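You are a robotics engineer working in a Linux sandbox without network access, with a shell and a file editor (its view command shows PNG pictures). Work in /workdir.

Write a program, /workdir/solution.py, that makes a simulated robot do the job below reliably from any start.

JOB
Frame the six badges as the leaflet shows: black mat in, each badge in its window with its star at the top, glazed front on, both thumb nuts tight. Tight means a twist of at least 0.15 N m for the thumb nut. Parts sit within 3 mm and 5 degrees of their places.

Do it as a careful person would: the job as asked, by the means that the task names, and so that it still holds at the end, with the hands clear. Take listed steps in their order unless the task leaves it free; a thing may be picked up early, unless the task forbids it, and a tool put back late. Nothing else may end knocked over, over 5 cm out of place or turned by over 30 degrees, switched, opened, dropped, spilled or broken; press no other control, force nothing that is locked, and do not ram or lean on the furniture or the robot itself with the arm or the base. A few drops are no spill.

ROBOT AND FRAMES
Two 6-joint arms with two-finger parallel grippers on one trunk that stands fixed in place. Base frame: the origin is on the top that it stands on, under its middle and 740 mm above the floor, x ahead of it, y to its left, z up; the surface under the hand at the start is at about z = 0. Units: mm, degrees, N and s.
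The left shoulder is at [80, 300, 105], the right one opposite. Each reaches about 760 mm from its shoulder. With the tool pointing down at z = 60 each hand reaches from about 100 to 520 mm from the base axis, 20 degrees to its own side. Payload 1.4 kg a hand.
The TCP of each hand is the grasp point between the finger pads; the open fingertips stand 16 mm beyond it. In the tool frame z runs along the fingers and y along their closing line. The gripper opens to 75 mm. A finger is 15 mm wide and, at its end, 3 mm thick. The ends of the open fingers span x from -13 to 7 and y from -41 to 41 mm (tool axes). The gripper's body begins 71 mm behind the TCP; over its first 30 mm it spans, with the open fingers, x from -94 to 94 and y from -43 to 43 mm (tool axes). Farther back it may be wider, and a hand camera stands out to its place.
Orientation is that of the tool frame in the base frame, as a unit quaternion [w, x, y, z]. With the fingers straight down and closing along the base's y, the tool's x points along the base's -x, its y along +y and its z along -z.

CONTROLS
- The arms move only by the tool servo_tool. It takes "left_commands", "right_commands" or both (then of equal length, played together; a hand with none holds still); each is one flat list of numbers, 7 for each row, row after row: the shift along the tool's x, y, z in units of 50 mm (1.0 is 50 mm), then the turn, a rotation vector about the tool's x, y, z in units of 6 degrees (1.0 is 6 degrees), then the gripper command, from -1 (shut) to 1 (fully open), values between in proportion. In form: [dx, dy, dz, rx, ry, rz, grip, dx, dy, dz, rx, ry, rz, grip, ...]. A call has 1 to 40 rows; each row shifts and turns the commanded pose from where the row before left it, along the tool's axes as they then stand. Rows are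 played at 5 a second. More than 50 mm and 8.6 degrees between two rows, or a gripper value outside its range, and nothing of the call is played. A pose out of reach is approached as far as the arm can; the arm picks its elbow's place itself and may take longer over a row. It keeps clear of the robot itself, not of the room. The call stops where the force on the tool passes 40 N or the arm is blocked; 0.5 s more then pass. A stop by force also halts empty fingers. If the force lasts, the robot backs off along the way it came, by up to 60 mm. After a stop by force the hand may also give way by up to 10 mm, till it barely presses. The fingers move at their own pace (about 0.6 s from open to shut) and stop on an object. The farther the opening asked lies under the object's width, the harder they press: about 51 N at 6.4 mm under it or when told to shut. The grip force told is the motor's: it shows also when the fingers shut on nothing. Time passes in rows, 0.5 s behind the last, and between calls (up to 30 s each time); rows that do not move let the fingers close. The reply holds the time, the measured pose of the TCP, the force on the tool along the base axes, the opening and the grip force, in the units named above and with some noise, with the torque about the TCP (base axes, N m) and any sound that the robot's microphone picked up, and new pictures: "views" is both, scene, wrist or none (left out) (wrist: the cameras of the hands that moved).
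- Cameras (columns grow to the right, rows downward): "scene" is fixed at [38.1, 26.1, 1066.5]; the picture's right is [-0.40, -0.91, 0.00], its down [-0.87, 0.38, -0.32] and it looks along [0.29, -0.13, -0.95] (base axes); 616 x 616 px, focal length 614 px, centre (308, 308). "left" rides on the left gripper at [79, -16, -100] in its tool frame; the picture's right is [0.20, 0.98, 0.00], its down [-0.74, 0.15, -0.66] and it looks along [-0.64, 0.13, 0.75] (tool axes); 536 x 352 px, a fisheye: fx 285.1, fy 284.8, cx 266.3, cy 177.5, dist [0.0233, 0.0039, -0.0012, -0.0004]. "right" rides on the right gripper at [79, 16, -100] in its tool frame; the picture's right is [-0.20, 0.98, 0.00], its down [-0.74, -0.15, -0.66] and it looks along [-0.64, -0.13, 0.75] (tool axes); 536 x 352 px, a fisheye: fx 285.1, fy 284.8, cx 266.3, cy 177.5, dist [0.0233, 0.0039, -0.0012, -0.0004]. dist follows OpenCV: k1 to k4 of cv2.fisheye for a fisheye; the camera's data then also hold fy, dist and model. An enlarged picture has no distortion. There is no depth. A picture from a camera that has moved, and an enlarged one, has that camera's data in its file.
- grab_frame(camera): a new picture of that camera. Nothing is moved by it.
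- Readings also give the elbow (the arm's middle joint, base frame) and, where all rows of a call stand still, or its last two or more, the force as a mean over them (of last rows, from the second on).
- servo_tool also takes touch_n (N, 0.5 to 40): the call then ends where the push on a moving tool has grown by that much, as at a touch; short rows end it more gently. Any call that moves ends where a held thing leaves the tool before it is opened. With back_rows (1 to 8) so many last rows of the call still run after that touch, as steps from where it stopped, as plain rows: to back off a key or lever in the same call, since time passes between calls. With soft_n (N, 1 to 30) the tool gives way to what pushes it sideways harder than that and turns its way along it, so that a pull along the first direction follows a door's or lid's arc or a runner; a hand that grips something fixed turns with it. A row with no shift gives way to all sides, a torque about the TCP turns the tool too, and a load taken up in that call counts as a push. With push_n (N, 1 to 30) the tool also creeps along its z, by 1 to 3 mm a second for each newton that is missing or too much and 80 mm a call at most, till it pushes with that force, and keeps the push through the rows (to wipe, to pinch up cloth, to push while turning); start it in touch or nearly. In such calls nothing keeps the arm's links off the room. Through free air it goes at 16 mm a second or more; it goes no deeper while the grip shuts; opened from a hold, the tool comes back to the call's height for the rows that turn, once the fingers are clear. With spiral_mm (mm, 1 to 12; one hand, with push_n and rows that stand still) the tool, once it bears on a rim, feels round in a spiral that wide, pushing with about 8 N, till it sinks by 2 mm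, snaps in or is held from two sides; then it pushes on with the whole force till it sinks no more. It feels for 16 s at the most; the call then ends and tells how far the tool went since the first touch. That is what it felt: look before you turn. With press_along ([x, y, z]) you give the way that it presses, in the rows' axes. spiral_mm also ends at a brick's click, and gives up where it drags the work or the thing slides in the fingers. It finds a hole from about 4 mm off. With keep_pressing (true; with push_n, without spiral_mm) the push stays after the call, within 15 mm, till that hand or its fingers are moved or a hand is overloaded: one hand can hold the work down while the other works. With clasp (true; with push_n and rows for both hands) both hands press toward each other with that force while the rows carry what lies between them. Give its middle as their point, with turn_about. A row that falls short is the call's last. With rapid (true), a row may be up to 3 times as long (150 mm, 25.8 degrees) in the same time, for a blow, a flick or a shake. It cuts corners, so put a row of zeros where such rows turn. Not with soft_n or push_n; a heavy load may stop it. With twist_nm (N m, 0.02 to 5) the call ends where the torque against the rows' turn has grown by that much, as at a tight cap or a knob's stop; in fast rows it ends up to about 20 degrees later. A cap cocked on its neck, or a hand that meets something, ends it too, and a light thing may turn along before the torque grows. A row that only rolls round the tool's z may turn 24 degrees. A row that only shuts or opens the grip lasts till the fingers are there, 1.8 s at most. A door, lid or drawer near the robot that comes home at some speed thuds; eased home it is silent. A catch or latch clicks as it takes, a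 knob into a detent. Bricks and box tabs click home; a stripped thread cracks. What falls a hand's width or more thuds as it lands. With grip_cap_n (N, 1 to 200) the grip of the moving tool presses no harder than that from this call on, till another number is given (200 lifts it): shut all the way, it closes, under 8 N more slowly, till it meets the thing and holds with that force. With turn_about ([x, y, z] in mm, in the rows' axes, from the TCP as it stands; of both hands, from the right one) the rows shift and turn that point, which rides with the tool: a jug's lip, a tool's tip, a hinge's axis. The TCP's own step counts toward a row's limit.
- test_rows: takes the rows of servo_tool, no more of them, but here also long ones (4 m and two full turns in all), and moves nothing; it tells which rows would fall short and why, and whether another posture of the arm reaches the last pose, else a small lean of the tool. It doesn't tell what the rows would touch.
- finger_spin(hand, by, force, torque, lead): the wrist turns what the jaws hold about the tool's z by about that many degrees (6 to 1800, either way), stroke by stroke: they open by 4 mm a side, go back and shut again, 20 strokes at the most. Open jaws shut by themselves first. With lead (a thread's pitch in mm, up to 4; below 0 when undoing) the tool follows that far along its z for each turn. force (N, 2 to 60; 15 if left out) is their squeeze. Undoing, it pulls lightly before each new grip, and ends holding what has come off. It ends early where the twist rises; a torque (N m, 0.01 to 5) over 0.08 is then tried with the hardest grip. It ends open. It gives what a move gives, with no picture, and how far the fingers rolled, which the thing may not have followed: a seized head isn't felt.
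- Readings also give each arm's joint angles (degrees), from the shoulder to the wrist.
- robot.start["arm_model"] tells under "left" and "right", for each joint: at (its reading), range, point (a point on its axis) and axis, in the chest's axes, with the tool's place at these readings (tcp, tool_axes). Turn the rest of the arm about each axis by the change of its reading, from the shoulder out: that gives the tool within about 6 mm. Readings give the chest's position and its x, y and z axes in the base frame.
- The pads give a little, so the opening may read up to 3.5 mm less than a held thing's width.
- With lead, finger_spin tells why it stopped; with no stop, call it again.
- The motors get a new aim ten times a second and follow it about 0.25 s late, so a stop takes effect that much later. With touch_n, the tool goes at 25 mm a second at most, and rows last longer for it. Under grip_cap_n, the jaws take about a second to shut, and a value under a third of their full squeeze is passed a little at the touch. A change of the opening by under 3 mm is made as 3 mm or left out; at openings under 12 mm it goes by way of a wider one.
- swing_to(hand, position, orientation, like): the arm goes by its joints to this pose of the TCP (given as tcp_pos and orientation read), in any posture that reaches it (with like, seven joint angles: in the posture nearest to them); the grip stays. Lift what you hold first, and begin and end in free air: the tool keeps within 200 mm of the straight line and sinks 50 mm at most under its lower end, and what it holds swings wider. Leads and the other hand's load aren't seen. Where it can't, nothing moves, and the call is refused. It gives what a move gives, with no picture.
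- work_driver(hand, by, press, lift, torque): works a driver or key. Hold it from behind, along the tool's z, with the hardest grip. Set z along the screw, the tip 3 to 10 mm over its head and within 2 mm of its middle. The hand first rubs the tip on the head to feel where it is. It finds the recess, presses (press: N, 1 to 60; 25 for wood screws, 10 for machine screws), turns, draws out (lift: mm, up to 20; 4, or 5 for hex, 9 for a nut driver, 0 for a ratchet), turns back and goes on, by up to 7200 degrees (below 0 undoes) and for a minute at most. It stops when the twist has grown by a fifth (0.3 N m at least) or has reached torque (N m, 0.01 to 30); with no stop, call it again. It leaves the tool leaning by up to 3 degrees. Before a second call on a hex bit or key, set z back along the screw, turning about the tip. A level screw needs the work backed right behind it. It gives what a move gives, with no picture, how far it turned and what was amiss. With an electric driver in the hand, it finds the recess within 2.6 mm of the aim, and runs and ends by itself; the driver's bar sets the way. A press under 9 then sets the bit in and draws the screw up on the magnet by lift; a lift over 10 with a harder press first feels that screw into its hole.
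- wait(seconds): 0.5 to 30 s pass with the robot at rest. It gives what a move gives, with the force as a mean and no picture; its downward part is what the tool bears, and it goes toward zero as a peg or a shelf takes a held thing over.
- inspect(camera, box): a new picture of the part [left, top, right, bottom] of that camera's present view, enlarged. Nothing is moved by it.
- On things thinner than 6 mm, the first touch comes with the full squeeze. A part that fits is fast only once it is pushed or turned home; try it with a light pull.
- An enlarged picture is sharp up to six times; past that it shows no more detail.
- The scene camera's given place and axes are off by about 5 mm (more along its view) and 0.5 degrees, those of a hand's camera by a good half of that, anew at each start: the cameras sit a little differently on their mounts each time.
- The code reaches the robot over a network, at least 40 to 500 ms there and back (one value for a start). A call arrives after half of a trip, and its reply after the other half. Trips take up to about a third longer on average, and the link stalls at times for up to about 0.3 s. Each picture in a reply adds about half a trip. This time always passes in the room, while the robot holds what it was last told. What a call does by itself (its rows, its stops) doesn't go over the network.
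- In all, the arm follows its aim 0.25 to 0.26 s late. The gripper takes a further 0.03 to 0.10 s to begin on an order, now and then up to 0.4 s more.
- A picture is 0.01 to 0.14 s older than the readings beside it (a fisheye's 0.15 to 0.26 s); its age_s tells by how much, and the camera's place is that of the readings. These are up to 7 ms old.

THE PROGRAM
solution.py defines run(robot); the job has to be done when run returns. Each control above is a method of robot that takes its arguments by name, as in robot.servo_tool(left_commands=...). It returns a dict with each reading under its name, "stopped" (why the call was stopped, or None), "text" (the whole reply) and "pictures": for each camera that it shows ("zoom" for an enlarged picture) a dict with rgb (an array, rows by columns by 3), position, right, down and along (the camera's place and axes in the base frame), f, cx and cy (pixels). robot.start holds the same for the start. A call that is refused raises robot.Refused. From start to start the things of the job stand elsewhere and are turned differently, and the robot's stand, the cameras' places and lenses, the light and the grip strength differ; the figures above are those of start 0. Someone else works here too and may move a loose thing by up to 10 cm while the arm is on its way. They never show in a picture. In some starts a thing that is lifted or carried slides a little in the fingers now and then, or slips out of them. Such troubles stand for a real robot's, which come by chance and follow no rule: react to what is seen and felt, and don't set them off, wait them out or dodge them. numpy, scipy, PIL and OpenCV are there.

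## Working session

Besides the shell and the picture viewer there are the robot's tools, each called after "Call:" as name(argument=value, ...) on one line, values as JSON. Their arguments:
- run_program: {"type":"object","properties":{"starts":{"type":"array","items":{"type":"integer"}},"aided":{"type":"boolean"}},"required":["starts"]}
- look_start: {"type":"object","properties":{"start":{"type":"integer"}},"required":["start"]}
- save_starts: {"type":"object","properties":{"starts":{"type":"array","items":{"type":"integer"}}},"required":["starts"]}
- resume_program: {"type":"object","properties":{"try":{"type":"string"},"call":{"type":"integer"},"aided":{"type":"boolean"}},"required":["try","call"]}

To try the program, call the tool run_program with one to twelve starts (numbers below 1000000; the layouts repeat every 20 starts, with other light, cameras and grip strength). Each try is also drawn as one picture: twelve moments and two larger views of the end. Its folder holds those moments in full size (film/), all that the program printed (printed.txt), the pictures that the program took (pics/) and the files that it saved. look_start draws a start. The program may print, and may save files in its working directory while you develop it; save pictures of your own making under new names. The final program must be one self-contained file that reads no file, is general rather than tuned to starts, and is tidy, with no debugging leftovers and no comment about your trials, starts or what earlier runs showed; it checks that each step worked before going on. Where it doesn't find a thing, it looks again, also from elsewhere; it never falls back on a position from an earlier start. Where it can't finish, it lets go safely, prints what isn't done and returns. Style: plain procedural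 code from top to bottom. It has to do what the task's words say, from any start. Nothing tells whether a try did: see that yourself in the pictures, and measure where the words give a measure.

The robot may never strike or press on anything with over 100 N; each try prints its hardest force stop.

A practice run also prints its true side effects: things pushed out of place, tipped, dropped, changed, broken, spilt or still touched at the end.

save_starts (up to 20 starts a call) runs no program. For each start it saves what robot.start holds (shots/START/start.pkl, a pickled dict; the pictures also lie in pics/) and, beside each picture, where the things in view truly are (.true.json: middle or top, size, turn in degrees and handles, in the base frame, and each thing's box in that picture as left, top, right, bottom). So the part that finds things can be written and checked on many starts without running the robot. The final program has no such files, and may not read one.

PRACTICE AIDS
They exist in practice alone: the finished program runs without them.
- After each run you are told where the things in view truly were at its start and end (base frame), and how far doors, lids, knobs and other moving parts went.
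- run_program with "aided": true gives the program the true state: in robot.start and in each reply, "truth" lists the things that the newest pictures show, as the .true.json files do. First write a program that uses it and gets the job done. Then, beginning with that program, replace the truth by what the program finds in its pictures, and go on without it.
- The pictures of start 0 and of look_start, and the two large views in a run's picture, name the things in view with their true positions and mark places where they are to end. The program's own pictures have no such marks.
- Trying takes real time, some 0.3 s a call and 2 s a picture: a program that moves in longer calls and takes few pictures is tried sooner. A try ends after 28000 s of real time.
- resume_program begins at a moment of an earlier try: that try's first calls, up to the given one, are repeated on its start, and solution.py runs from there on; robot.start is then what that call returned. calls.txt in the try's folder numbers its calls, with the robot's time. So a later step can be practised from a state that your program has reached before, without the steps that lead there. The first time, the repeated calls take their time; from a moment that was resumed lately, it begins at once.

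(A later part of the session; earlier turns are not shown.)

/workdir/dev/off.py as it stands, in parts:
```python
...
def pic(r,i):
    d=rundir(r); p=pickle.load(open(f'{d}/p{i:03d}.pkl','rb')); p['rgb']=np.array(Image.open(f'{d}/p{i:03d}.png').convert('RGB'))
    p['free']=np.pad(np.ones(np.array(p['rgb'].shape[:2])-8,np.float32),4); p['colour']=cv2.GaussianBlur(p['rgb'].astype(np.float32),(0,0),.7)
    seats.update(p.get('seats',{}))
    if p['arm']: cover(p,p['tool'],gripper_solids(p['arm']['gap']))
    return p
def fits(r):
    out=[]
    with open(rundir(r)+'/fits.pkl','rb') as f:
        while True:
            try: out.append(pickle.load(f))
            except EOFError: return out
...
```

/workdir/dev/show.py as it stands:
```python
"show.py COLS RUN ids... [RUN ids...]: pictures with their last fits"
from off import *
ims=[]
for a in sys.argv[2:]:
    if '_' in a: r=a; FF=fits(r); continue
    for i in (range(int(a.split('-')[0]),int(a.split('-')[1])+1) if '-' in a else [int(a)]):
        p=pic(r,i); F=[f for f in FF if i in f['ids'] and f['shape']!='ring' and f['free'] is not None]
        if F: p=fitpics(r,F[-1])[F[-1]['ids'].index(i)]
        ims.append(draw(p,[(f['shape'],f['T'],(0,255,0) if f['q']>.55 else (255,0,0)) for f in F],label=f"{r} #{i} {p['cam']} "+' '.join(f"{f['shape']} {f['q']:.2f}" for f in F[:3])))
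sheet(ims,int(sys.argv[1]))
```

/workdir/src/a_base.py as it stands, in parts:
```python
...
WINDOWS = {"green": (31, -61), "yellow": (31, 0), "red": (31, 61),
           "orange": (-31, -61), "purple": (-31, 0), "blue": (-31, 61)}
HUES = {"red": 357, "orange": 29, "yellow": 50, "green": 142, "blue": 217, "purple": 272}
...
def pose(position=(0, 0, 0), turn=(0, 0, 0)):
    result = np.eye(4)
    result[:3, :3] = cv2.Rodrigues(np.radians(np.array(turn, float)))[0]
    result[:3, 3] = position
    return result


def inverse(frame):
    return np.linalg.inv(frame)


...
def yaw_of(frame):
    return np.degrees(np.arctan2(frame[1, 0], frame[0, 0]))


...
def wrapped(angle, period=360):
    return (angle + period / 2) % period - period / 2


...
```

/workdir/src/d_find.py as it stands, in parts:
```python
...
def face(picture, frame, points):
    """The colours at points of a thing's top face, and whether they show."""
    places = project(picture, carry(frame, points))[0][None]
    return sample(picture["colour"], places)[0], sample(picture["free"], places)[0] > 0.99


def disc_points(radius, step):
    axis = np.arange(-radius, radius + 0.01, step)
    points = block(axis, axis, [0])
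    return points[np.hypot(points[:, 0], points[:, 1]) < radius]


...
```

Call:
run_program(starts=[40,41,42,43,44,45,46,47,49,51,52,53])

```text
start 40: the program ran to its end; ended at 1234 s after 499 calls; force stops 0; side effects: none; picture: runs/026_start40/film.png
truly, at the start (base frame, mm): window mat middle [459.0, -252.0, 21.0], turned -90.0 degrees; glazed front middle [439.0, 268.0, 27.0], turned -90.0 degrees; red souvenir badge middle [275.0, -252.0, 20.0], turned -55.0 degrees; yellow souvenir badge middle [345.0, -322.0, 20.0], turned -140.0 degrees; green souvenir badge middle [275.0, -182.0, 20.0], turned -70.0 degrees; blue souvenir badge middle [345.0, -182.0, 20.0], turned -115.0 degrees; purple souvenir badge middle [275.0, -322.0, 20.0], turned -30.0 degrees; orange souvenir badge middle [345.0, -252.0, 20.0], turned -130.0 degrees; thumb nut middle [292.0, 225.0, 16.0], turned -90.0 degrees; thumb nut middle [292.0, 305.0, 16.0], turned -90.0 degrees; badge frame work board middle [387.0, 10.0, 10.0], turned -90.0 degrees; shadow box middle [342.0, 10.0, 30.0], turned -90.0 degrees; badge frame leaflet middle [647.0, 21.0, 133.0], turned -89.0 degrees
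truly, at the end (base frame, mm): window mat middle [342.0, 9.0, 17.0], turned -91.0 degrees; glazed front middle [342.0, 11.0, 34.0], turned -90.0 degrees; red souvenir badge middle [374.0, 70.0, 19.0], turned -92.0 degrees; yellow souvenir badge middle [372.0, 9.0, 19.0], turned -91.0 degrees; green souvenir badge middle [372.0, -52.0, 19.0], turned -90.0 degrees; blue souvenir badge middle [313.0, 71.0, 19.0], turned -91.0 degrees; purple souvenir badge middle [312.0, 10.0, 19.0], turned -91.0 degrees; orange souvenir badge middle [311.0, -51.0, 19.0], turned -91.0 degrees; thumb nut middle [341.0, -95.0, 49.0], turned -65.0 degrees; thumb nut middle [343.0, 115.0, 49.0], turned -30.0 degrees; shadow box middle [342.0, 10.0, 30.0], turned -91.0 degrees; badge frame work board middle [387.0, 10.0, 10.0], turned -90.0 degrees
Trouble: a move was stopped: stopped in row 9 (right hand): the held thing left the tool; the commanded pose is now the measured one.
The badges are framed.

start 41: the program ran to its end; ended at 1162 s after 505 calls; force stops 0; side effects: none; picture: runs/026_start41/film.png
truly, at the start (base frame, mm): window mat middle [409.0, -252.0, 21.0], turned -90.0 degrees; glazed front middle [389.0, 268.0, 27.0], turned -90.0 degrees; red souvenir badge middle [225.0, -252.0, 20.0], turned -55.0 degrees; yellow souvenir badge middle [295.0, -322.0, 20.0], turned -140.0 degrees; green souvenir badge middle [225.0, -182.0, 20.0], turned -70.0 degrees; blue souvenir badge middle [295.0, -182.0, 20.0], turned -115.0 degrees; purple souvenir badge middle [225.0, -322.0, 20.0], turned -30.0 degrees; orange souvenir badge middle [295.0, -252.0, 20.0], turned -130.0 degrees; thumb nut middle [242.0, 225.0, 16.0], turned -90.0 degrees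; thumb nut middle [242.0, 305.0, 16.0], turned -90.0 degrees; badge frame work board middle [337.0, 10.0, 10.0], turned -90.0 degrees; shadow box middle [292.0, 10.0, 30.0], turned -90.0 degrees; badge frame leaflet middle [597.0, 37.0, 133.0], turned -91.0 degrees
truly, at the end (base frame, mm): window mat middle [293.0, 9.0, 17.0], turned -90.0 degrees; glazed front middle [294.0, 8.0, 34.0], turned -90.0 degrees; red souvenir badge middle [323.0, 70.0, 19.0], turned -90.0 degrees; yellow souvenir badge middle [323.0, 9.0, 19.0], turned -90.0 degrees; green souvenir badge middle [324.0, -52.0, 19.0], turned -90.0 degrees; blue souvenir badge middle [262.0, 71.0, 19.0], turned -90.0 degrees; purple souvenir badge middle [262.0, 9.0, 19.0], turned -90.0 degrees; orange souvenir badge middle [263.0, -52.0, 19.0], turned -90.0 degrees; thumb nut middle [293.0, 114.0, 49.0], turned -8.0 degrees; thumb nut middle [293.0, -96.0, 49.0], turned -105.0 degrees; shadow box middle [293.0, 9.0, 30.0], turned -90.0 degrees; badge frame work board middle [337.0, 10.0, 10.0], turned -90.0 degrees
The badges are framed.

start 42: the program ran to its end; ended at 1637 s after 730 calls; force stops 0; side effects: none; picture: runs/026_start42/film.png
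truly, at the start (base frame, mm): window mat middle [459.0, -202.0, 21.0], turned -90.0 degrees; glazed front middle [439.0, 318.0, 27.0], turned -90.0 degrees; red souvenir badge middle [275.0, -202.0, 20.0], turned -55.0 degrees; yellow souvenir badge middle [345.0, -272.0, 20.0], turned -140.0 degrees; green souvenir badge middle [275.0, -132.0, 20.0], turned -70.0 degrees; blue souvenir badge middle [345.0, -132.0, 20.0], turned -115.0 degrees; purple souvenir badge middle [275.0, -272.0, 20.0], turned -30.0 degrees; orange souvenir badge middle [345.0, -202.0, 20.0], turned -130.0 degrees; thumb nut middle [292.0, 275.0, 16.0], turned -90.0 degrees; thumb nut middle [292.0, 355.0, 16.0], turned -90.0 degrees; badge frame work board middle [387.0, 60.0, 10.0], turned -90.0 degrees; shadow box middle [342.0, 60.0, 30.0], turned -90.0 degrees; badge frame leaflet middle [649.0, 7.0, 133.0], turned -90.0 degrees
truly, at the end (base frame, mm): window mat middle [343.0, 59.0, 17.0], turned -90.0 degrees; glazed front middle [343.0, 58.0, 34.0], turned -90.0 degrees; red souvenir badge middle [374.0, 120.0, 19.0], turned -91.0 degrees; yellow souvenir badge middle [373.0, 59.0, 19.0], turned -90.0 degrees; green souvenir badge middle [374.0, -3.0, 19.0], turned -91.0 degrees; blue souvenir badge middle [311.0, 121.0, 19.0], turned -90.0 degrees; purple souvenir badge middle [312.0, 59.0, 19.0], turned -90.0 degrees; orange souvenir badge middle [313.0, -2.0, 19.0], turned -90.0 degrees; thumb nut middle [343.0, -46.0, 49.0], turned -74.0 degrees; thumb nut middle [343.0, 164.0, 49.0], turned -37.0 degrees; shadow box middle [343.0, 59.0, 30.0], turned -90.0 degrees; badge frame work board middle [387.0, 60.0, 10.0], turned -90.0 degrees
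Trouble: a move was stopped: stopped in row 10 (right hand): the held thing left the tool; the commanded pose is now the measured one.
The badges are framed.

start 43: the program ran to its end; ended at 1533 s after 614 calls; force stops 0; side effects: none; picture: runs/026_start43/film.png
truly, at the start (base frame, mm): window mat middle [459.0, -102.0, 21.0], turned -90.0 degrees; glazed front middle [439.0, 418.0, 27.0], turned -90.0 degrees; red souvenir badge middle [275.0, -102.0, 20.0], turned -55.0 degrees; yellow souvenir badge middle [345.0, -172.0, 20.0], turned -140.0 degrees; green souvenir badge middle [275.0, -32.0, 20.0], turned -70.0 degrees; blue souvenir badge middle [345.0, -32.0, 20.0], turned -115.0 degrees; purple souvenir badge middle [275.0, -172.0, 20.0], turned -30.0 degrees; orange souvenir badge middle [345.0, -102.0, 20.0], turned -130.0 degrees; thumb nut middle [292.0, 375.0, 16.0], turned -90.0 degrees; thumb nut middle [292.0, 455.0, 16.0], turned -90.0 degrees; badge frame work board middle [387.0, 160.0, 10.0], turned -90.0 degrees; shadow box middle [342.0, 160.0, 30.0], turned -90.0 degrees; badge frame leaflet middle [644.0, 150.0, 133.0], turned -91.0 degrees
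truly, at the end (base frame, mm): window mat middle [341.0, 159.0, 17.0], turned -90.0 degrees; glazed front middle [342.0, 159.0, 34.0], turned -90.0 degrees; red souvenir badge middle [373.0, 220.0, 19.0], turned -90.0 degrees; yellow souvenir badge middle [372.0, 159.0, 19.0], turned -91.0 degrees; green souvenir badge middle [371.0, 98.0, 19.0], turned -90.0 degrees; blue souvenir badge middle [311.0, 220.0, 19.0], turned -90.0 degrees; purple souvenir badge middle [311.0, 160.0, 19.0], turned -92.0 degrees; orange souvenir badge middle [310.0, 99.0, 19.0], turned -90.0 degrees; thumb nut middle [343.0, 264.0, 49.0], turned -21.0 degrees; thumb nut middle [341.0, 54.0, 49.0], turned -66.0 degrees; shadow box middle [342.0, 159.0, 30.0], turned -91.0 degrees; badge frame work board middle [387.0, 160.0, 10.0], turned -90.0 degrees; badge frame leaflet middle [644.0, 150.0, 133.0], turned -91.0 degrees
Trouble: something is in the way of the right hand.
The badges are framed.

start 44: the program ran to its end; ended at 1370 s after 533 calls; force stops 0; side effects: none; picture: runs/026_start44/film.png
truly, at the start (base frame, mm): window mat middle [459.0, -202.0, 21.0], turned -90.0 degrees; glazed front middle [439.0, 318.0, 27.0], turned -90.0 degrees; red souvenir badge middle [275.0, -202.0, 20.0], turned -55.0 degrees; yellow souvenir badge middle [345.0, -272.0, 20.0], turned -140.0 degrees; green souvenir badge middle [275.0, -132.0, 20.0], turned -70.0 degrees; blue souvenir badge middle [345.0, -132.0, 20.0], turned -115.0 degrees; purple souvenir badge middle [275.0, -272.0, 20.0], turned -30.0 degrees; orange souvenir badge middle [345.0, -202.0, 20.0], turned -130.0 degrees; thumb nut middle [292.0, 275.0, 16.0], turned -90.0 degrees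; thumb nut middle [292.0, 355.0, 16.0], turned -90.0 degrees; badge frame work board middle [387.0, 60.0, 10.0], turned -90.0 degrees; shadow box middle [342.0, 60.0, 30.0], turned -90.0 degrees; badge frame leaflet middle [642.0, 28.0, 133.0], turned -90.0 degrees
truly, at the end (base frame, mm): window mat middle [342.0, 59.0, 17.0], turned -91.0 degrees; glazed front middle [342.0, 59.0, 34.0], turned -91.0 degrees; red souvenir badge middle [374.0, 120.0, 19.0], turned -91.0 degrees; yellow souvenir badge middle [373.0, 59.0, 19.0], turned -91.0 degrees; green souvenir badge middle [372.0, -3.0, 19.0], turned -92.0 degrees; blue souvenir badge middle [312.0, 122.0, 19.0], turned -91.0 degrees; purple souvenir badge middle [311.0, 61.0, 19.0], turned -91.0 degrees; orange souvenir badge middle [310.0, -1.0, 19.0], turned -92.0 degrees; thumb nut middle [343.0, 165.0, 49.0], turned -15.0 degrees; thumb nut middle [341.0, -45.0, 49.0], turned -104.0 degrees; shadow box middle [342.0, 60.0, 30.0], turned -91.0 degrees; badge frame work board middle [387.0, 60.0, 10.0], turned -90.0 degrees
The badges are framed.

start 45: the program ran to its end; ended at 1345 s after 515 calls; force stops 0; side effects: none; picture: runs/026_start45/film.png
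truly, at the start (base frame, mm): window mat middle [459.0, -102.0, 21.0], turned -90.0 degrees; glazed front middle [439.0, 418.0, 27.0], turned -90.0 degrees; red souvenir badge middle [275.0, -102.0, 20.0], turned -55.0 degrees; yellow souvenir badge middle [345.0, -172.0, 20.0], turned -140.0 degrees; green souvenir badge middle [275.0, -32.0, 20.0], turned -70.0 degrees; blue souvenir badge middle [345.0, -32.0, 20.0], turned -115.0 degrees; purple souvenir badge middle [275.0, -172.0, 20.0], turned -30.0 degrees; orange souvenir badge middle [345.0, -102.0, 20.0], turned -130.0 degrees; thumb nut middle [292.0, 375.0, 16.0], turned -90.0 degrees; thumb nut middle [292.0, 455.0, 16.0], turned -90.0 degrees; badge frame work board middle [387.0, 160.0, 10.0], turned -90.0 degrees; shadow box middle [342.0, 160.0, 30.0], turned -90.0 degrees; badge frame leaflet middle [642.0, 160.0, 133.0], turned -90.0 degrees
truly, at the end (base frame, mm): window mat middle [342.0, 160.0, 17.0], turned -91.0 degrees; glazed front middle [343.0, 159.0, 34.0], turned -91.0 degrees; red souvenir badge middle [375.0, 221.0, 19.0], turned -90.0 degrees; yellow souvenir badge middle [373.0, 159.0, 19.0], turned -92.0 degrees; green souvenir badge middle [372.0, 99.0, 19.0], turned -91.0 degrees; blue souvenir badge middle [314.0, 222.0, 19.0], turned -91.0 degrees; purple souvenir badge middle [312.0, 161.0, 19.0], turned -91.0 degrees; orange souvenir badge middle [310.0, 100.0, 19.0], turned -90.0 degrees; thumb nut middle [341.0, 55.0, 49.0], turned -52.0 degrees; thumb nut middle [344.0, 264.0, 49.0], turned -27.0 degrees; shadow box middle [342.0, 159.0, 30.0], turned -91.0 degrees; badge frame work board middle [387.0, 160.0, 10.0], turned -90.0 degrees; badge frame leaflet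 middle [642.0, 160.0, 133.0], turned -90.0 degrees
Trouble: something is in the way of the left hand.
The badges are framed.

start 46: the program ran to its end; ended at 1437 s after 548 calls; force stops 0; side effects: none; picture: runs/026_start46/film.png
truly, at the start (base frame, mm): window mat middle [459.0, -252.0, 21.0], turned -90.0 degrees; glazed front middle [439.0, 268.0, 27.0], turned -90.0 degrees; red souvenir badge middle [275.0, -252.0, 20.0], turned -55.0 degrees; yellow souvenir badge middle [345.0, -322.0, 20.0], turned -140.0 degrees; green souvenir badge middle [275.0, -182.0, 20.0], turned -70.0 degrees; blue souvenir badge middle [345.0, -182.0, 20.0], turned -115.0 degrees; purple souvenir badge middle [275.0, -322.0, 20.0], turned -30.0 degrees; orange souvenir badge middle [345.0, -252.0, 20.0], turned -130.0 degrees; thumb nut middle [292.0, 225.0, 16.0], turned -90.0 degrees; thumb nut middle [292.0, 305.0, 16.0], turned -90.0 degrees; badge frame work board middle [387.0, 10.0, 10.0], turned -90.0 degrees; shadow box middle [342.0, 10.0, 30.0], turned -90.0 degrees; badge frame leaflet middle [642.0, 10.0, 133.0], turned -90.0 degrees
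truly, at the end (base frame, mm): window mat middle [342.0, 9.0, 17.0], turned -91.0 degrees; glazed front middle [342.0, 8.0, 34.0], turned -90.0 degrees; red souvenir badge middle [373.0, 70.0, 19.0], turned -92.0 degrees; yellow souvenir badge middle [373.0, 9.0, 19.0], turned -93.0 degrees; green souvenir badge middle [372.0, -51.0, 19.0], turned -91.0 degrees; blue souvenir badge middle [312.0, 70.0, 19.0], turned -90.0 degrees; purple souvenir badge middle [311.0, 10.0, 19.0], turned -90.0 degrees; orange souvenir badge middle [311.0, -51.0, 19.0], turned -92.0 degrees; thumb nut middle [342.0, -96.0, 49.0], turned -80.0 degrees; thumb nut middle [343.0, 114.0, 49.0], turned -33.0 degrees; shadow box middle [342.0, 9.0, 30.0], turned -90.0 degrees; badge frame work board middle [387.0, 10.0, 10.0], turned -90.0 degrees
The badges are framed.

start 47: the program ran to its end; ended at 1244 s after 551 calls; force stops 0; side effects: none; picture: runs/026_start47/film.png
truly, at the start (base frame, mm): window mat middle [409.0, -202.0, 21.0], turned -90.0 degrees; glazed front middle [389.0, 318.0, 27.0], turned -90.0 degrees; red souvenir badge middle [225.0, -202.0, 20.0], turned -55.0 degrees; yellow souvenir badge middle [295.0, -272.0, 20.0], turned -140.0 degrees; green souvenir badge middle [225.0, -132.0, 20.0], turned -70.0 degrees; blue souvenir badge middle [295.0, -132.0, 20.0], turned -115.0 degrees; purple souvenir badge middle [225.0, -272.0, 20.0], turned -30.0 degrees; orange souvenir badge middle [295.0, -202.0, 20.0], turned -130.0 degrees; thumb nut middle [242.0, 275.0, 16.0], turned -90.0 degrees; thumb nut middle [242.0, 355.0, 16.0], turned -90.0 degrees; badge frame work board middle [337.0, 60.0, 10.0], turned -90.0 degrees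; shadow box middle [292.0, 60.0, 30.0], turned -90.0 degrees; badge frame leaflet middle [592.0, 60.0, 133.0], turned -90.0 degrees
truly, at the end (base frame, mm): window mat middle [293.0, 58.0, 17.0], turned -90.0 degrees; glazed front middle [294.0, 58.0, 34.0], turned -90.0 degrees; red souvenir badge middle [323.0, 120.0, 19.0], turned -90.0 degrees; yellow souvenir badge middle [324.0, 59.0, 19.0], turned -91.0 degrees; green souvenir badge middle [324.0, -2.0, 19.0], turned -90.0 degrees; blue souvenir badge middle [262.0, 119.0, 19.0], turned -90.0 degrees; purple souvenir badge middle [261.0, 58.0, 19.0], turned -91.0 degrees; orange souvenir badge middle [261.0, -2.0, 19.0], turned -91.0 degrees; thumb nut middle [293.0, 164.0, 49.0], turned -13.0 degrees; thumb nut middle [293.0, -46.0, 49.0], turned -115.0 degrees; shadow box middle [293.0, 59.0, 30.0], turned -90.0 degrees; badge frame work board middle [337.0, 60.0, 10.0], turned -90.0 degrees
Trouble: something is in the way of the right hand.
The badges are framed.

start 49: the program ran to its end; ended at 2068 s after 803 calls; force stops 0; side effects: none; picture: runs/026_start49/film.png
truly, at the start (base frame, mm): window mat middle [459.0, -102.0, 21.0], turned -90.0 degrees; glazed front middle [439.0, 418.0, 27.0], turned -90.0 degrees; red souvenir badge middle [275.0, -102.0, 20.0], turned -55.0 degrees; yellow souvenir badge middle [345.0, -172.0, 20.0], turned -140.0 degrees; green souvenir badge middle [275.0, -32.0, 20.0], turned -70.0 degrees; blue souvenir badge middle [345.0, -32.0, 20.0], turned -115.0 degrees; purple souvenir badge middle [275.0, -172.0, 20.0], turned -30.0 degrees; orange souvenir badge middle [345.0, -102.0, 20.0], turned -130.0 degrees; thumb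 nut middle [292.0, 375.0, 16.0], turned -90.0 degrees; thumb nut middle [292.0, 455.0, 16.0], turned -90.0 degrees; badge frame work board middle [387.0, 160.0, 10.0], turned -90.0 degrees; shadow box middle [342.0, 160.0, 30.0], turned -90.0 degrees; badge frame leaflet middle [642.0, 160.0, 133.0], turned -90.0 degrees
truly, at the end (base frame, mm): window mat middle [342.0, 160.0, 17.0], turned -91.0 degrees; glazed front middle [343.0, 159.0, 34.0], turned -91.0 degrees; red souvenir badge middle [373.0, 220.0, 19.0], turned -91.0 degrees; yellow souvenir badge middle [373.0, 159.0, 19.0], turned -91.0 degrees; green souvenir badge middle [372.0, 99.0, 19.0], turned -91.0 degrees; blue souvenir badge middle [312.0, 221.0, 19.0], turned -91.0 degrees; purple souvenir badge middle [311.0, 160.0, 19.0], turned -91.0 degrees; orange souvenir badge middle [310.0, 99.0, 19.0], turned -91.0 degrees; thumb nut middle [343.0, 265.0, 49.0], turned -13.0 degrees; thumb nut middle [340.0, 55.0, 49.0], turned -59.0 degrees; shadow box middle [342.0, 160.0, 30.0], turned -91.0 degrees; badge frame work board middle [387.0, 160.0, 10.0], turned -90.0 degrees; badge frame leaflet middle [642.0, 160.0, 133.0], turned -90.0 degrees
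Trouble: the yellow could not be picked up.
Trouble: the yellow could not be picked up.
Trouble: the yellow could not be picked up.
Trouble: the yellow could not be picked up.
Trouble: the yellow could not be picked up.
Trouble: the yellow could not be picked up.
The badges are framed.

start 51: the program ran to its end; ended at 798 s after 344 calls; force stops 0; side effects: none; picture: runs/026_start51/film.png
truly, at the start (base frame, mm): window mat middle [409.0, -202.0, 21.0], turned -90.0 degrees; glazed front middle [389.0, 318.0, 27.0], turned -90.0 degrees; red souvenir badge middle [225.0, -202.0, 20.0], turned -55.0 degrees; yellow souvenir badge middle [295.0, -272.0, 20.0], turned -140.0 degrees; green souvenir badge middle [225.0, -132.0, 20.0], turned -70.0 degrees; blue souvenir badge middle [295.0, -132.0, 20.0], turned -115.0 degrees; purple souvenir badge middle [225.0, -272.0, 20.0], turned -30.0 degrees; orange souvenir badge middle [295.0, -202.0, 20.0], turned -130.0 degrees; thumb nut middle [242.0, 275.0, 16.0], turned -90.0 degrees; thumb nut middle [242.0, 355.0, 16.0], turned -90.0 degrees; badge frame work board middle [337.0, 60.0, 10.0], turned -90.0 degrees; shadow box middle [292.0, 60.0, 30.0], turned -90.0 degrees; badge frame leaflet middle [592.0, 60.0, 133.0], turned -90.0 degrees
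truly, at the end (base frame, mm): window mat middle [292.0, 59.0, 17.0], turned -90.0 degrees; glazed front middle [389.0, 318.0, 27.0], turned -90.0 degrees; red souvenir badge middle [322.0, 121.0, 19.0], turned -89.0 degrees; yellow souvenir badge middle [322.0, 59.0, 19.0], turned -88.0 degrees; green souvenir badge middle [322.0, -2.0, 19.0], turned -90.0 degrees; blue souvenir badge middle [295.0, -132.0, 20.0], turned -115.0 degrees; purple souvenir badge middle [225.0, -272.0, 20.0], turned -30.0 degrees; orange souvenir badge middle [261.0, -1.0, 19.0], turned -90.0 degrees; thumb nut middle [242.0, 275.0, 16.0], turned -90.0 degrees; thumb nut middle [242.0, 355.0, 16.0], turned -90.0 degrees; shadow box middle [291.0, 59.0, 30.0], turned -90.0 degrees; badge frame work board middle [337.0, 60.0, 10.0], turned -90.0 degrees
Trouble: the purple could not be picked up.
Trouble: the purple could not be picked up.
Trouble: the purple could not be picked up.
Trouble: the purple could not be picked up.
Trouble: the purple could not be picked up.
Trouble: the purple could not be picked up.
Trouble: the purple could not be picked up.
Trouble: the purple could not be picked up.
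Not done: the purple badge, the blue badge, checking the badges, the glazed front, the left nut, the right nut.

start 52: the program ran to its end; ended at 1298 s after 563 calls; force stops 0; side effects: none; picture: runs/026_start52/film.png
truly, at the start (base frame, mm): window mat middle [459.0, -202.0, 21.0], turned -90.0 degrees; glazed front middle [439.0, 318.0, 27.0], turned -90.0 degrees; red souvenir badge middle [275.0, -202.0, 20.0], turned -55.0 degrees; yellow souvenir badge middle [345.0, -272.0, 20.0], turned -140.0 degrees; green souvenir badge middle [275.0, -132.0, 20.0], turned -70.0 degrees; blue souvenir badge middle [345.0, -132.0, 20.0], turned -115.0 degrees; purple souvenir badge middle [275.0, -272.0, 20.0], turned -30.0 degrees; orange souvenir badge middle [345.0, -202.0, 20.0], turned -130.0 degrees; thumb nut middle [292.0, 275.0, 16.0], turned -90.0 degrees; thumb nut middle [292.0, 355.0, 16.0], turned -90.0 degrees; badge frame work board middle [387.0, 60.0, 10.0], turned -90.0 degrees; shadow box middle [342.0, 60.0, 30.0], turned -90.0 degrees; badge frame leaflet middle [642.0, 60.0, 133.0], turned -90.0 degrees
truly, at the end (base frame, mm): window mat middle [343.0, 60.0, 17.0], turned -90.0 degrees; glazed front middle [343.0, 59.0, 34.0], turned -90.0 degrees; red souvenir badge middle [374.0, 120.0, 19.0], turned -91.0 degrees; yellow souvenir badge middle [373.0, 59.0, 19.0], turned -91.0 degrees; green souvenir badge middle [373.0, -2.0, 19.0], turned -91.0 degrees; blue souvenir badge middle [311.0, 122.0, 19.0], turned -91.0 degrees; purple souvenir badge middle [312.0, 60.0, 19.0], turned -91.0 degrees; orange souvenir badge middle [312.0, -1.0, 19.0], turned -91.0 degrees; thumb nut middle [342.0, -46.0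, 49.0], turned -89.0 degrees; thumb nut middle [343.0, 164.0, 49.0], turned -36.0 degrees; shadow box middle [343.0, 59.0, 30.0], turned -90.0 degrees; badge frame work board middle [387.0, 60.0, 10.0], turned -90.0 degrees
Trouble: the yellow has shifted in the hand.
The badges are framed.

start 53: the program ran to its end; ended at 1700 s after 811 calls; force stops 0; side effects: none; picture: runs/026_start53/film.png
truly, at the start (base frame, mm): window mat middle [409.0, -202.0, 21.0], turned -90.0 degrees; glazed front middle [389.0, 318.0, 27.0], turned -90.0 degrees; red souvenir badge middle [225.0, -202.0, 20.0], turned -55.0 degrees; yellow souvenir badge middle [295.0, -272.0, 20.0], turned -140.0 degrees; green souvenir badge middle [225.0, -132.0, 20.0], turned -70.0 degrees; blue souvenir badge middle [295.0, -132.0, 20.0], turned -115.0 degrees; purple souvenir badge middle [225.0, -272.0, 20.0], turned -30.0 degrees; orange souvenir badge middle [295.0, -202.0, 20.0], turned -130.0 degrees; thumb nut middle [242.0, 275.0, 16.0], turned -90.0 degrees; thumb nut middle [242.0, 355.0, 16.0], turned -90.0 degrees; badge frame work board middle [337.0, 60.0, 10.0], turned -90.0 degrees; shadow box middle [292.0, 60.0, 30.0], turned -90.0 degrees; badge frame leaflet middle [592.0, 60.0, 133.0], turned -90.0 degrees
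truly, at the end (base frame, mm): window mat middle [293.0, 59.0, 17.0], turned -91.0 degrees; glazed front middle [293.0, 58.0, 34.0], turned -90.0 degrees; green souvenir badge middle [322.0, -3.0, 19.0], turned -91.0 degrees; orange souvenir badge middle [261.0, -1.0, 19.0], turned -91.0 degrees; thumb nut middle [293.0, 164.0, 49.0], turned -20.0 degrees; thumb nut middle [292.0, -46.0, 49.0], turned -113.0 degrees; shadow box middle [293.0, 59.0, 30.0], turned -90.0 degrees; badge frame work board middle [337.0, 60.0, 10.0], turned -90.0 degrees; badge frame leaflet middle [592.0, 60.0, 133.0], turned -90.0 degrees
The badges are framed.
```

```bash
cd /workdir; sed -n '/STEP orange/,$p' runs/026_start51/log.txt | head -24 | cut -c1-200; echo; sed -n '/STEP green/,$p' runs/026_start49/log.txt | head -30 | cut -c1-200
```

```text
[162  386s] STEP orange True
[162  386s] == checkpoint orange real 660
[162  386s] > put_badge purple
[162  386s]   choose_grasp purple [260.36  63.61  21.35   0.04  -0.19  -0.1 ] False -> right [ -0.    0.   10.3 180.   -0.  180. ]
[162  386s] > pick_up right purple [ -0.    0.   10.3 180.   -0.  180. ]
[163  388s]   gap right 57 -> 56.7 0.0
[165  392s]   spot 50 purple True [ 222.85 -269.21   21.76   -0.27    0.33  -67.85]
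[165  392s]   choose_grasp purple [260.36  63.61  21.35   0.04  -0.19  -0.1 ] False -> right [  -0.     -0.     10.3    46.59  173.87 -105.  ]
[165  392s] > pick_up right purple [  -0.     -0.     10.3    46.59  173.87 -105.  ]
[166  394s]   gap right 57 -> 56.7 0.1
[168  397s]   spot 51 purple True [ 222.55 -269.61   21.83   -0.55    0.32   59.77]
[168  397s]   choose_grasp purple [260.36  63.61  21.35   0.04  -0.19  -0.1 ] False -> right [ -0.    0.   10.3 180.   -0.  180. ]
[168  397s] > pick_up right purple [ -0.    0.   10.3 180.   -0.  180. ]
[169  400s]   gap right 57 -> 56.7 0.0
[171  404s]   spot 52 purple True [ 222.83 -268.05   21.7    -0.25    0.38  -67.47]
[171  404s]   choose_grasp purple [260.36  63.61  21.35   0.04  -0.19  -0.1 ] False -> right [  -0.     -0.     10.3    46.59  173.87 -105.  ]
[171  404s] > pick_up right purple [  -0.     -0.     10.3    46.59  173.87 -105.  ]
[172  406s]   gap right 57 -> 56.7 0.0
[174  410s]   spot 53 purple True [ 222.33 -269.97   21.86   -0.68    0.3    59.7 ]
[174  410s]   choose_grasp purple [260.36  63.61  21.35   0.04  -0.19  -0.1 ] False -> right [ -0.    0.   10.3 180.   -0.  180. ]
[174  410s] > pick_up right purple [ -0.    0.   10.3 180.   -0.  180. ]
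[175  412s]   gap right 57 -> 56.7 0.0
[177  416s]   spot 54 purple True [ 222.81 -268.05   21.51   -0.51    0.34  -73.71]
[177  416s]   choose_grasp purple [260.36  63.61  21.35   0.04  -0.19  -0.1 ] False -> right [  -0.     -0.     10.3    46.59  173.87 -105.  ]

[109  270s] STEP green True
[109  270s] == checkpoint green real 500
[109  270s] > put_badge yellow
[109  270s] > search yellow
[111  275s]   spot 33 yellow False 
[112  275s]   spot 34 yellow False 
[113  275s]   spot 35 yellow False 
[115  287s]   spot 36 yellow True [ 347.17 -161.04   19.68   -0.14   -0.1   -46.57]
[115  287s]   choose_grasp yellow [362.66 172.73  21.79   0.14   0.05   3.51] False -> None
[115  287s] > relay yellow
[115  287s]   choose_grasp yellow [179.73   0.     8.     0.     0.     0.  ] True -> right [  -0.     -0.     10.3    46.59  173.87 -105.  ]
[115  287s] > pick_up right yellow [  -0.     -0.     10.3    46.59  173.87 -105.  ]
[116  295s]   gap right 57 -> 56.6 0.0
[118  298s]   spot 37 yellow False 
[118  298s] > search yellow
[119  300s]   gap right 75 -> 74.6 0.0
[121  302s]   spot 38 yellow True [ 344.37 -163.35   19.4     0.04    0.41  -47.06]
[121  302s]   choose_grasp yellow [362.66 172.73  21.79   0.14   0.05   3.51] False -> None
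[121  302s] > relay yellow
[121  302s]   choose_grasp yellow [179.73   0.     8.     0.     0.     0.  ] True -> right [  -0.     -0.     10.3    46.59  173.87 -105.  ]
[121  302s] > pick_up right yellow [  -0.     -0.     10.3    46.59  173.87 -105.  ]
[122  311s]   gap right 57 -> 56.6 0.2
[124  313s]   spot 39 yellow False 
[124  313s] > search yellow
[125  316s]   gap right 75 -> 74.6 0.0
[127  318s]   spot 40 yellow True [ 344.7  -162.89   19.42    0.05    0.2   -47.29]
[127  318s]   choose_grasp yellow [362.66 172.73  21.79   0.14   0.05   3.51] False -> None
[127  318s] > relay yellow
[127  318s]   choose_grasp yellow [179.73   0.     8.     0.     0.     0.  ] True -> right [  -0.     -0.     10.3    46.59  173.87 -105.  ]
[127  318s] > pick_up right yellow [  -0.     -0.     10.3    46.59  173.87 -105.  ]
```

```bash
cd /workdir && for s in 40 41 42 43 44 45 46 47 49 52 53; do echo -n "$s: "; grep -E 'STEP' runs/026_start$s/log.txt | sed -E 's/\[ *([0-9]+) +[0-9]+s\] STEP (\w+) True/\2@\1/' | tr '\n' ' '; echo; done; for s in 43 45 47; do grep -B7 'in the way' runs/026_start$s/log.txt | cut -c1-200; echo; done
```

```text
40: get_ready@47 put_mat@89 green@111 yellow@129 red@147 orange@167 purple@187 blue@205 survey_badges@215 put_front@243 left_nut@359 right_nut@496 
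41: get_ready@46 put_mat@74 green@96 yellow@125 red@144 orange@162 purple@179 blue@199 survey_badges@209 put_front@236 left_nut@357 right_nut@502 
42: get_ready@46 put_mat@92 green@184 yellow@201 red@237 orange@370 purple@392 blue@413 survey_badges@423 put_front@460 left_nut@578 right_nut@727 
43: get_ready@46 put_mat@105 green@133 yellow@185 red@203 orange@225 purple@284 blue@306 survey_badges@315 put_front@358 left_nut@480 right_nut@611 
44: get_ready@46 put_mat@71 green@97 yellow@120 red@161 orange@183 purple@204 blue@223 survey_badges@233 put_front@262 left_nut@389 right_nut@530 
45: get_ready@46 put_mat@82 green@108 yellow@146 red@166 orange@187 purple@218 blue@235 survey_badges@244 put_front@275 left_nut@394 right_nut@512 
46: get_ready@46 put_mat@74 green@101 yellow@125 red@145 orange@165 purple@189 blue@232 survey_badges@241 put_front@269 left_nut@393 right_nut@545 
47: get_ready@46 put_mat@74 green@96 yellow@148 red@169 orange@188 purple@227 blue@249 survey_badges@259 put_front@290 left_nut@408 right_nut@548 
49: get_ready@46 put_mat@79 green@109 yellow@398 red@423 orange@447 purple@485 blue@502 survey_badges@511 put_front@540 left_nut@670 right_nut@800 
52: get_ready@46 put_mat@73 green@96 yellow@138 red@174 orange@197 purple@216 blue@259 survey_badges@268 put_front@299 left_nut@419 right_nut@560 
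53: get_ready@50 put_mat@75 green@166 yellow@191 red@209 orange@230 purple@345 blue@389 survey_badges@483 put_front@514 left_nut@638 right_nut@808 
[ 61  155s]   sink right 25.0->40.9 err [ 0.48  0.36  5.19 -0.01 -0.33  0.15] F [ 0.4 -0.9 -2.8]
[ 64  165s]   settle right [ 336.02  102.93   50.98   -9.15 -179.31  -92.93] 2.0 3 94 -> [ 0.86  0.94  2.96  0.6  -0.11  0.07]
[ 65  165s]   fit [22] mat [338.62 164.32  40.12   0.05  -0.42  -3.05] d [ 0.2   0.19 -0.16 -0.15  0.07 -0.12] q 0.93
[ 65  165s]   fit [22] box [338.81 165.68  28.12  -0.23  -0.19  -2.78] d [-0.33  0.64  1.12 -0.23 -0.19  0.08] q 0.97
[ 66  169s]   settle right [335.7  103.33  44.33   8.46 179.53 -92.7 ] 2.0 3 94 -> [-0.26  0.39 -1.87 -0.11  0.23  0.1 ]
[ 67  169s]   fit [23] mat [339.22 165.27  38.15  -0.09  -0.43  -2.89] d [-0.02  0.01  0.02  0.02 -0.01 -0.01] q 0.95
[ 67  169s]   fit [23] box [338.14 165.4   27.94  -0.36  -0.15  -2.84] d [-0.66 -0.29 -0.18 -0.13  0.04 -0.06] q 0.96
[ 69  175s] XX settle something is in the way of the right hand

[187  461s] STEP orange True
[187  461s] == checkpoint orange real 822
[187  461s] > put_badge purple
[187  461s]   choose_grasp purple [307.87 157.62  21.1   -0.06   0.07   0.25] False -> left [  -0.      3.87   10.94    0.   -178.66   90.  ]
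[187  461s] > pick_up left purple [  -0.      3.87   10.94    0.   -178.66   90.  ]
[188  466s]   gap left 57 -> 57.5 0.0
[192  482s]   spot 50 purple True [ 274.9  -181.12   27.53   -1.01    0.45   60.2 ]
[194  489s] XX settle something is in the way of the left hand

[102  219s]   fit [31] badge [ 265.35 -261.48   19.78   -0.43    0.4   -55.32] d [-0.52  0.89 -0.54 -0.16  0.09  0.25] q 1.00
[103  221s]   sink right 41.4->30.1 err [ 0.13  0.16 -0.88 -0.1   0.13  0.  ] F [-0.6 -0.7  2.7]
[104  223s]   gap right 0 -> 42.5 21.4
[105  224s]   sink right 28.5->44.1 err [ 0.65  0.17  1.1  -0.04 -0.34 -0.  ] F [ 0.7  0.5 -2.9]
[107  232s]   settle right [ 325.5    65.29   46.92  138.87  113.95 -140.63] 2.0 3 22 -> [-0.08  1.02 -1.46 -0.09 -0.44  0.27]
[108  232s]   fit [32] badge [324.99  63.79  39.83  -0.29   0.37  -5.83] d [-0.29 -0.24  0.15 -0.27  0.06  0.03] q 1.00
[108  232s]   fit [32] window [326.27  66.37  17.53  -0.14  -0.12  -5.59] d [ 1.    1.35  1.32 -0.03  0.01 -0.  ] q 1.00
[110  237s] XX settle something is in the way of the right hand
```

```bash
cd /workdir/dev && python3 show.py 4 026_51 50-53 026_49 36-39
```

```text
(no output)
```

View /workdir/tmp/a.png

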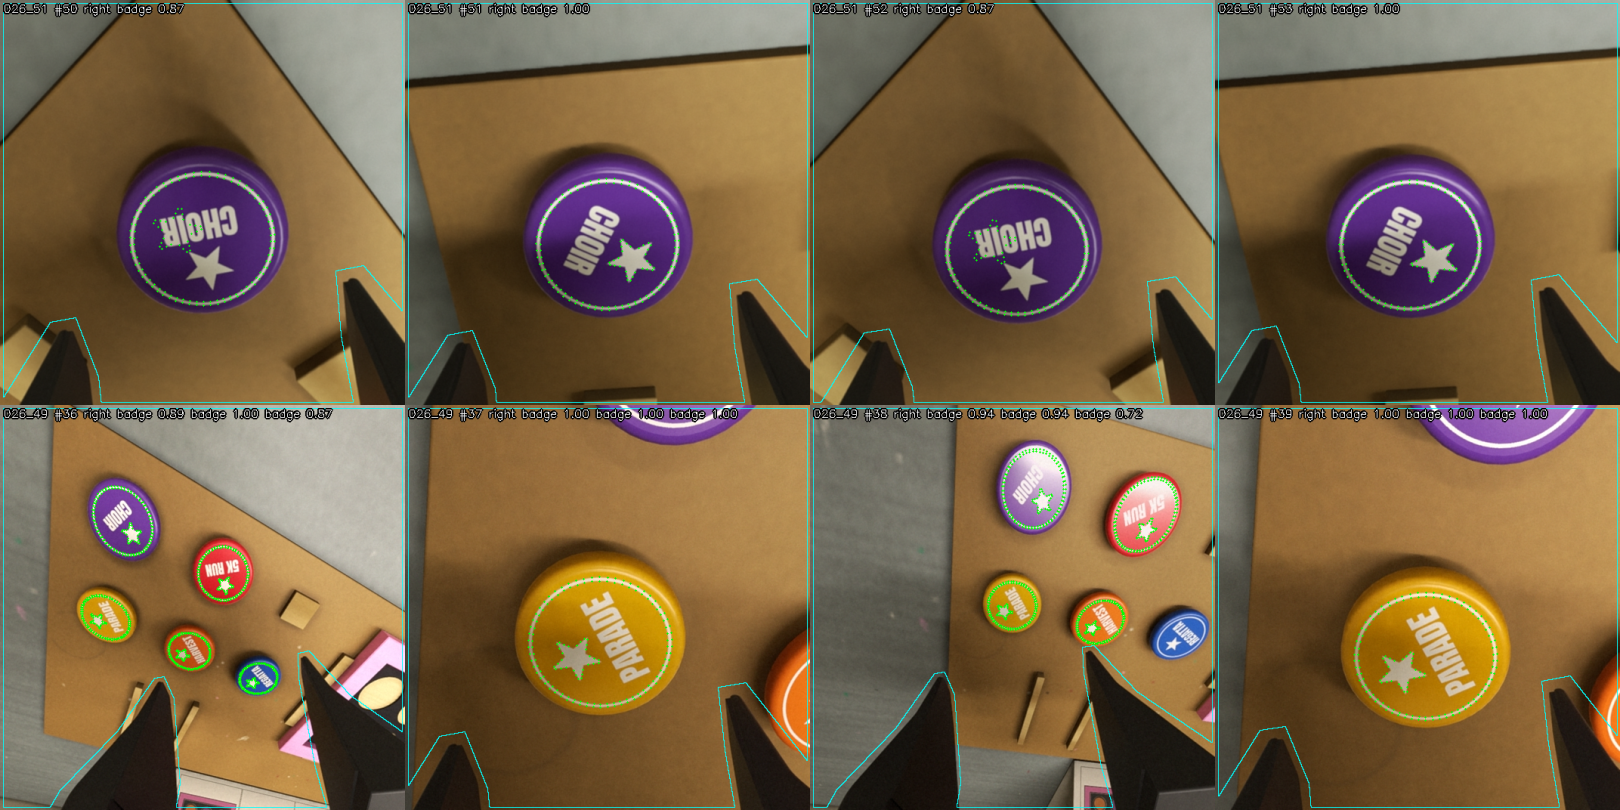

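```bash
cd /workdir/dev && cat > t16.py <<'E'
"collects labelled badge faces from the runs"
from off import *
START={'blue':(3,-192,-25),'orange':(3,-262,-40),'yellow':(3,-332,-50),'green':(-67,-192,20),'red':(-67,-262,35),'purple':(-67,-332,60)}
out=[]
for d in sorted(glob.glob('/workdir/runs/02[36]_*')):
    seen=set(); cache=(None,None)
    for F in fits(d):
        if F['shape']!='badge' or F['q']<.7: continue
        i=F['ids'][0]; meta=pickle.load(open(f'{d}/p{i:03d}.pkl','rb'))
        if 'box' not in meta['things']: continue
        L=inverse(meta['things']['box'])@F['T']; name=None
        for n in WINDOWS:
            if np.hypot(*(L[:2,3]-START[n][:2]))<22 and L[2,3]<8: name,yaw=n,START[n][2]
            if np.hypot(*(L[:2,3]-WINDOWS[n]))<8: name,yaw=n,0
        if not name or (i,name) in seen: continue
        seen.add((i,name))
        if cache[0]!=i: cache=(i,pic(d,i))
        p=cache[1]; T=F['T']@pose(turn=(0,0,yaw-yaw_of(L)))
        pts=disc_points(16.5,.5); c,sh=face(p,F['T'],pts)
        out.append(dict(run=d[-11:],i=i,cam=p['cam'],name=name,c=c.astype(np.float16),sh=sh,true=wrapped(yaw-yaw_of(L)),q=F['q'],px=p['f']/np.linalg.norm(p['pose'][:3,3]-T[:3,3])))
pickle.dump(out,open('/workdir/tmp/faces.pkl','wb')); print(len(out))
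E
python3 t16.py; cat > t17.py <<'E'
from off import *
D=pickle.load(open('/workdir/tmp/faces.pkl','rb')); pts=disc_points(16.5,.5)
import colorsys
def feats(e):
    c=e['c'].astype(np.float32); sh=e['sh']; w=c.min(1); low,high=np.percentile(w[sh],(30,95))
    g=np.median(c[sh&(w<=low)],0); W=np.median(c[sh&(w>=high)],0); return g,W
def hue(g): return colorsys.rgb_to_hsv(*g)[0]*360
lin=lambda v:(v/255)**2.2
for cam in (False,True):
  for n in WINDOWS:
    E=[e for e in D if e['name']==n and (e['cam']=='scene')==cam and e['sh'].mean()>.5]
    G=[feats(e) for e in E]
    pc=lambda v:np.percentile(HUES[n]+wrapped(np.array(v)-HUES[n]),(0,2,20,50,80,98,100)).round(0)
    print('scene' if cam else 'hand',n,len(E),'raw',pc([hue(g) for g,W in G]),'wb',pc([hue(g/W) for g,W in G]),'lin',pc([hue(lin(g)) for g,W in G]),'linwb',pc([hue(lin(g)/lin(W)) for g,W in G]))
E
python3 t17.py
```

```text
1244
hand green 197 raw [134. 135. 139. 141. 143. 145. 146.] wb [137. 140. 142. 144. 145. 147. 147.] lin [124. 125. 129. 131. 132. 133. 133.] linwb [125. 127. 131. 133. 133. 135. 136.]
hand yellow 219 raw [38. 39. 39. 43. 45. 47. 48.] wb [40. 40. 42. 44. 47. 48. 48.] lin [22. 23. 24. 29. 32. 42. 42.] linwb [24. 25. 27. 31. 36. 40. 41.]
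hand red 201 raw [356. 357. 358. 359. 359. 360. 361.] wb [356. 356. 357. 357. 359. 360. 360.] lin [359. 359. 360. 360. 360. 360. 360.] linwb [359. 359. 359. 359. 360. 360. 360.]
hand orange 170 raw [16. 19. 21. 22. 26. 28. 28.] wb [17. 19. 22. 23. 27. 29. 29.] lin [ 4.  5.  6.  8. 12. 14. 19.] linwb [ 4.  5.  7.  8. 14. 15. 19.]
hand purple 225 raw [266. 267. 271. 274. 278. 282. 302.] wb [266. 267. 268. 270. 274. 281. 282.] lin [256. 257. 262. 265. 270. 277. 302.] linwb [255. 256. 259. 261. 268. 277. 277.]
hand blue 157 raw [218. 218. 219. 220. 221. 222. 224.] wb [218. 218. 220. 221. 222. 223. 225.] lin [224. 224. 230. 231. 232. 234. 235.] linwb [223. 224. 231. 232. 233. 235. 236.]
scene green 12 raw [138. 138. 140. 141. 144. 146. 147.] wb [138. 139. 140. 143. 146. 147. 147.] lin [131. 131. 132. 132. 134. 135. 135.] linwb [132. 132. 133. 133. 136. 138. 138.]
scene yellow 7 raw [46. 46. 46. 47. 48. 49. 49.] wb [47. 47. 48. 48. 49. 49. 49.] lin [35. 35. 35. 35. 38. 40. 40.] linwb [36. 36. 37. 39. 39. 40. 40.]
scene red 13 raw [356. 356. 357. 358. 358. 359. 359.] wb [356. 356. 357. 357. 358. 359. 359.] lin [359. 359. 359. 359. 360. 360. 360.] linwb [359. 359. 359. 359. 359. 360. 360.]
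scene orange 6 raw [26. 26. 27. 27. 27. 30. 31.] wb [28. 28. 28. 28. 30. 31. 31.] lin [13. 13. 13. 13. 13. 17. 17.] linwb [14. 14. 14. 15. 15. 17. 17.]
scene purple 12 raw [268. 268. 271. 273. 273. 275. 275.] wb [267. 268. 269. 272. 273. 273. 274.] lin [260. 260. 263. 265. 266. 267. 267.] linwb [260. 260. 261. 264. 266. 266. 266.]
scene blue 25 raw [217. 218. 218. 219. 219. 220. 220.] wb [217. 217. 218. 219. 219. 220. 220.] lin [228. 228. 229. 229. 230. 231. 232.] linwb [227. 227. 228. 229. 229. 231. 231.]
```

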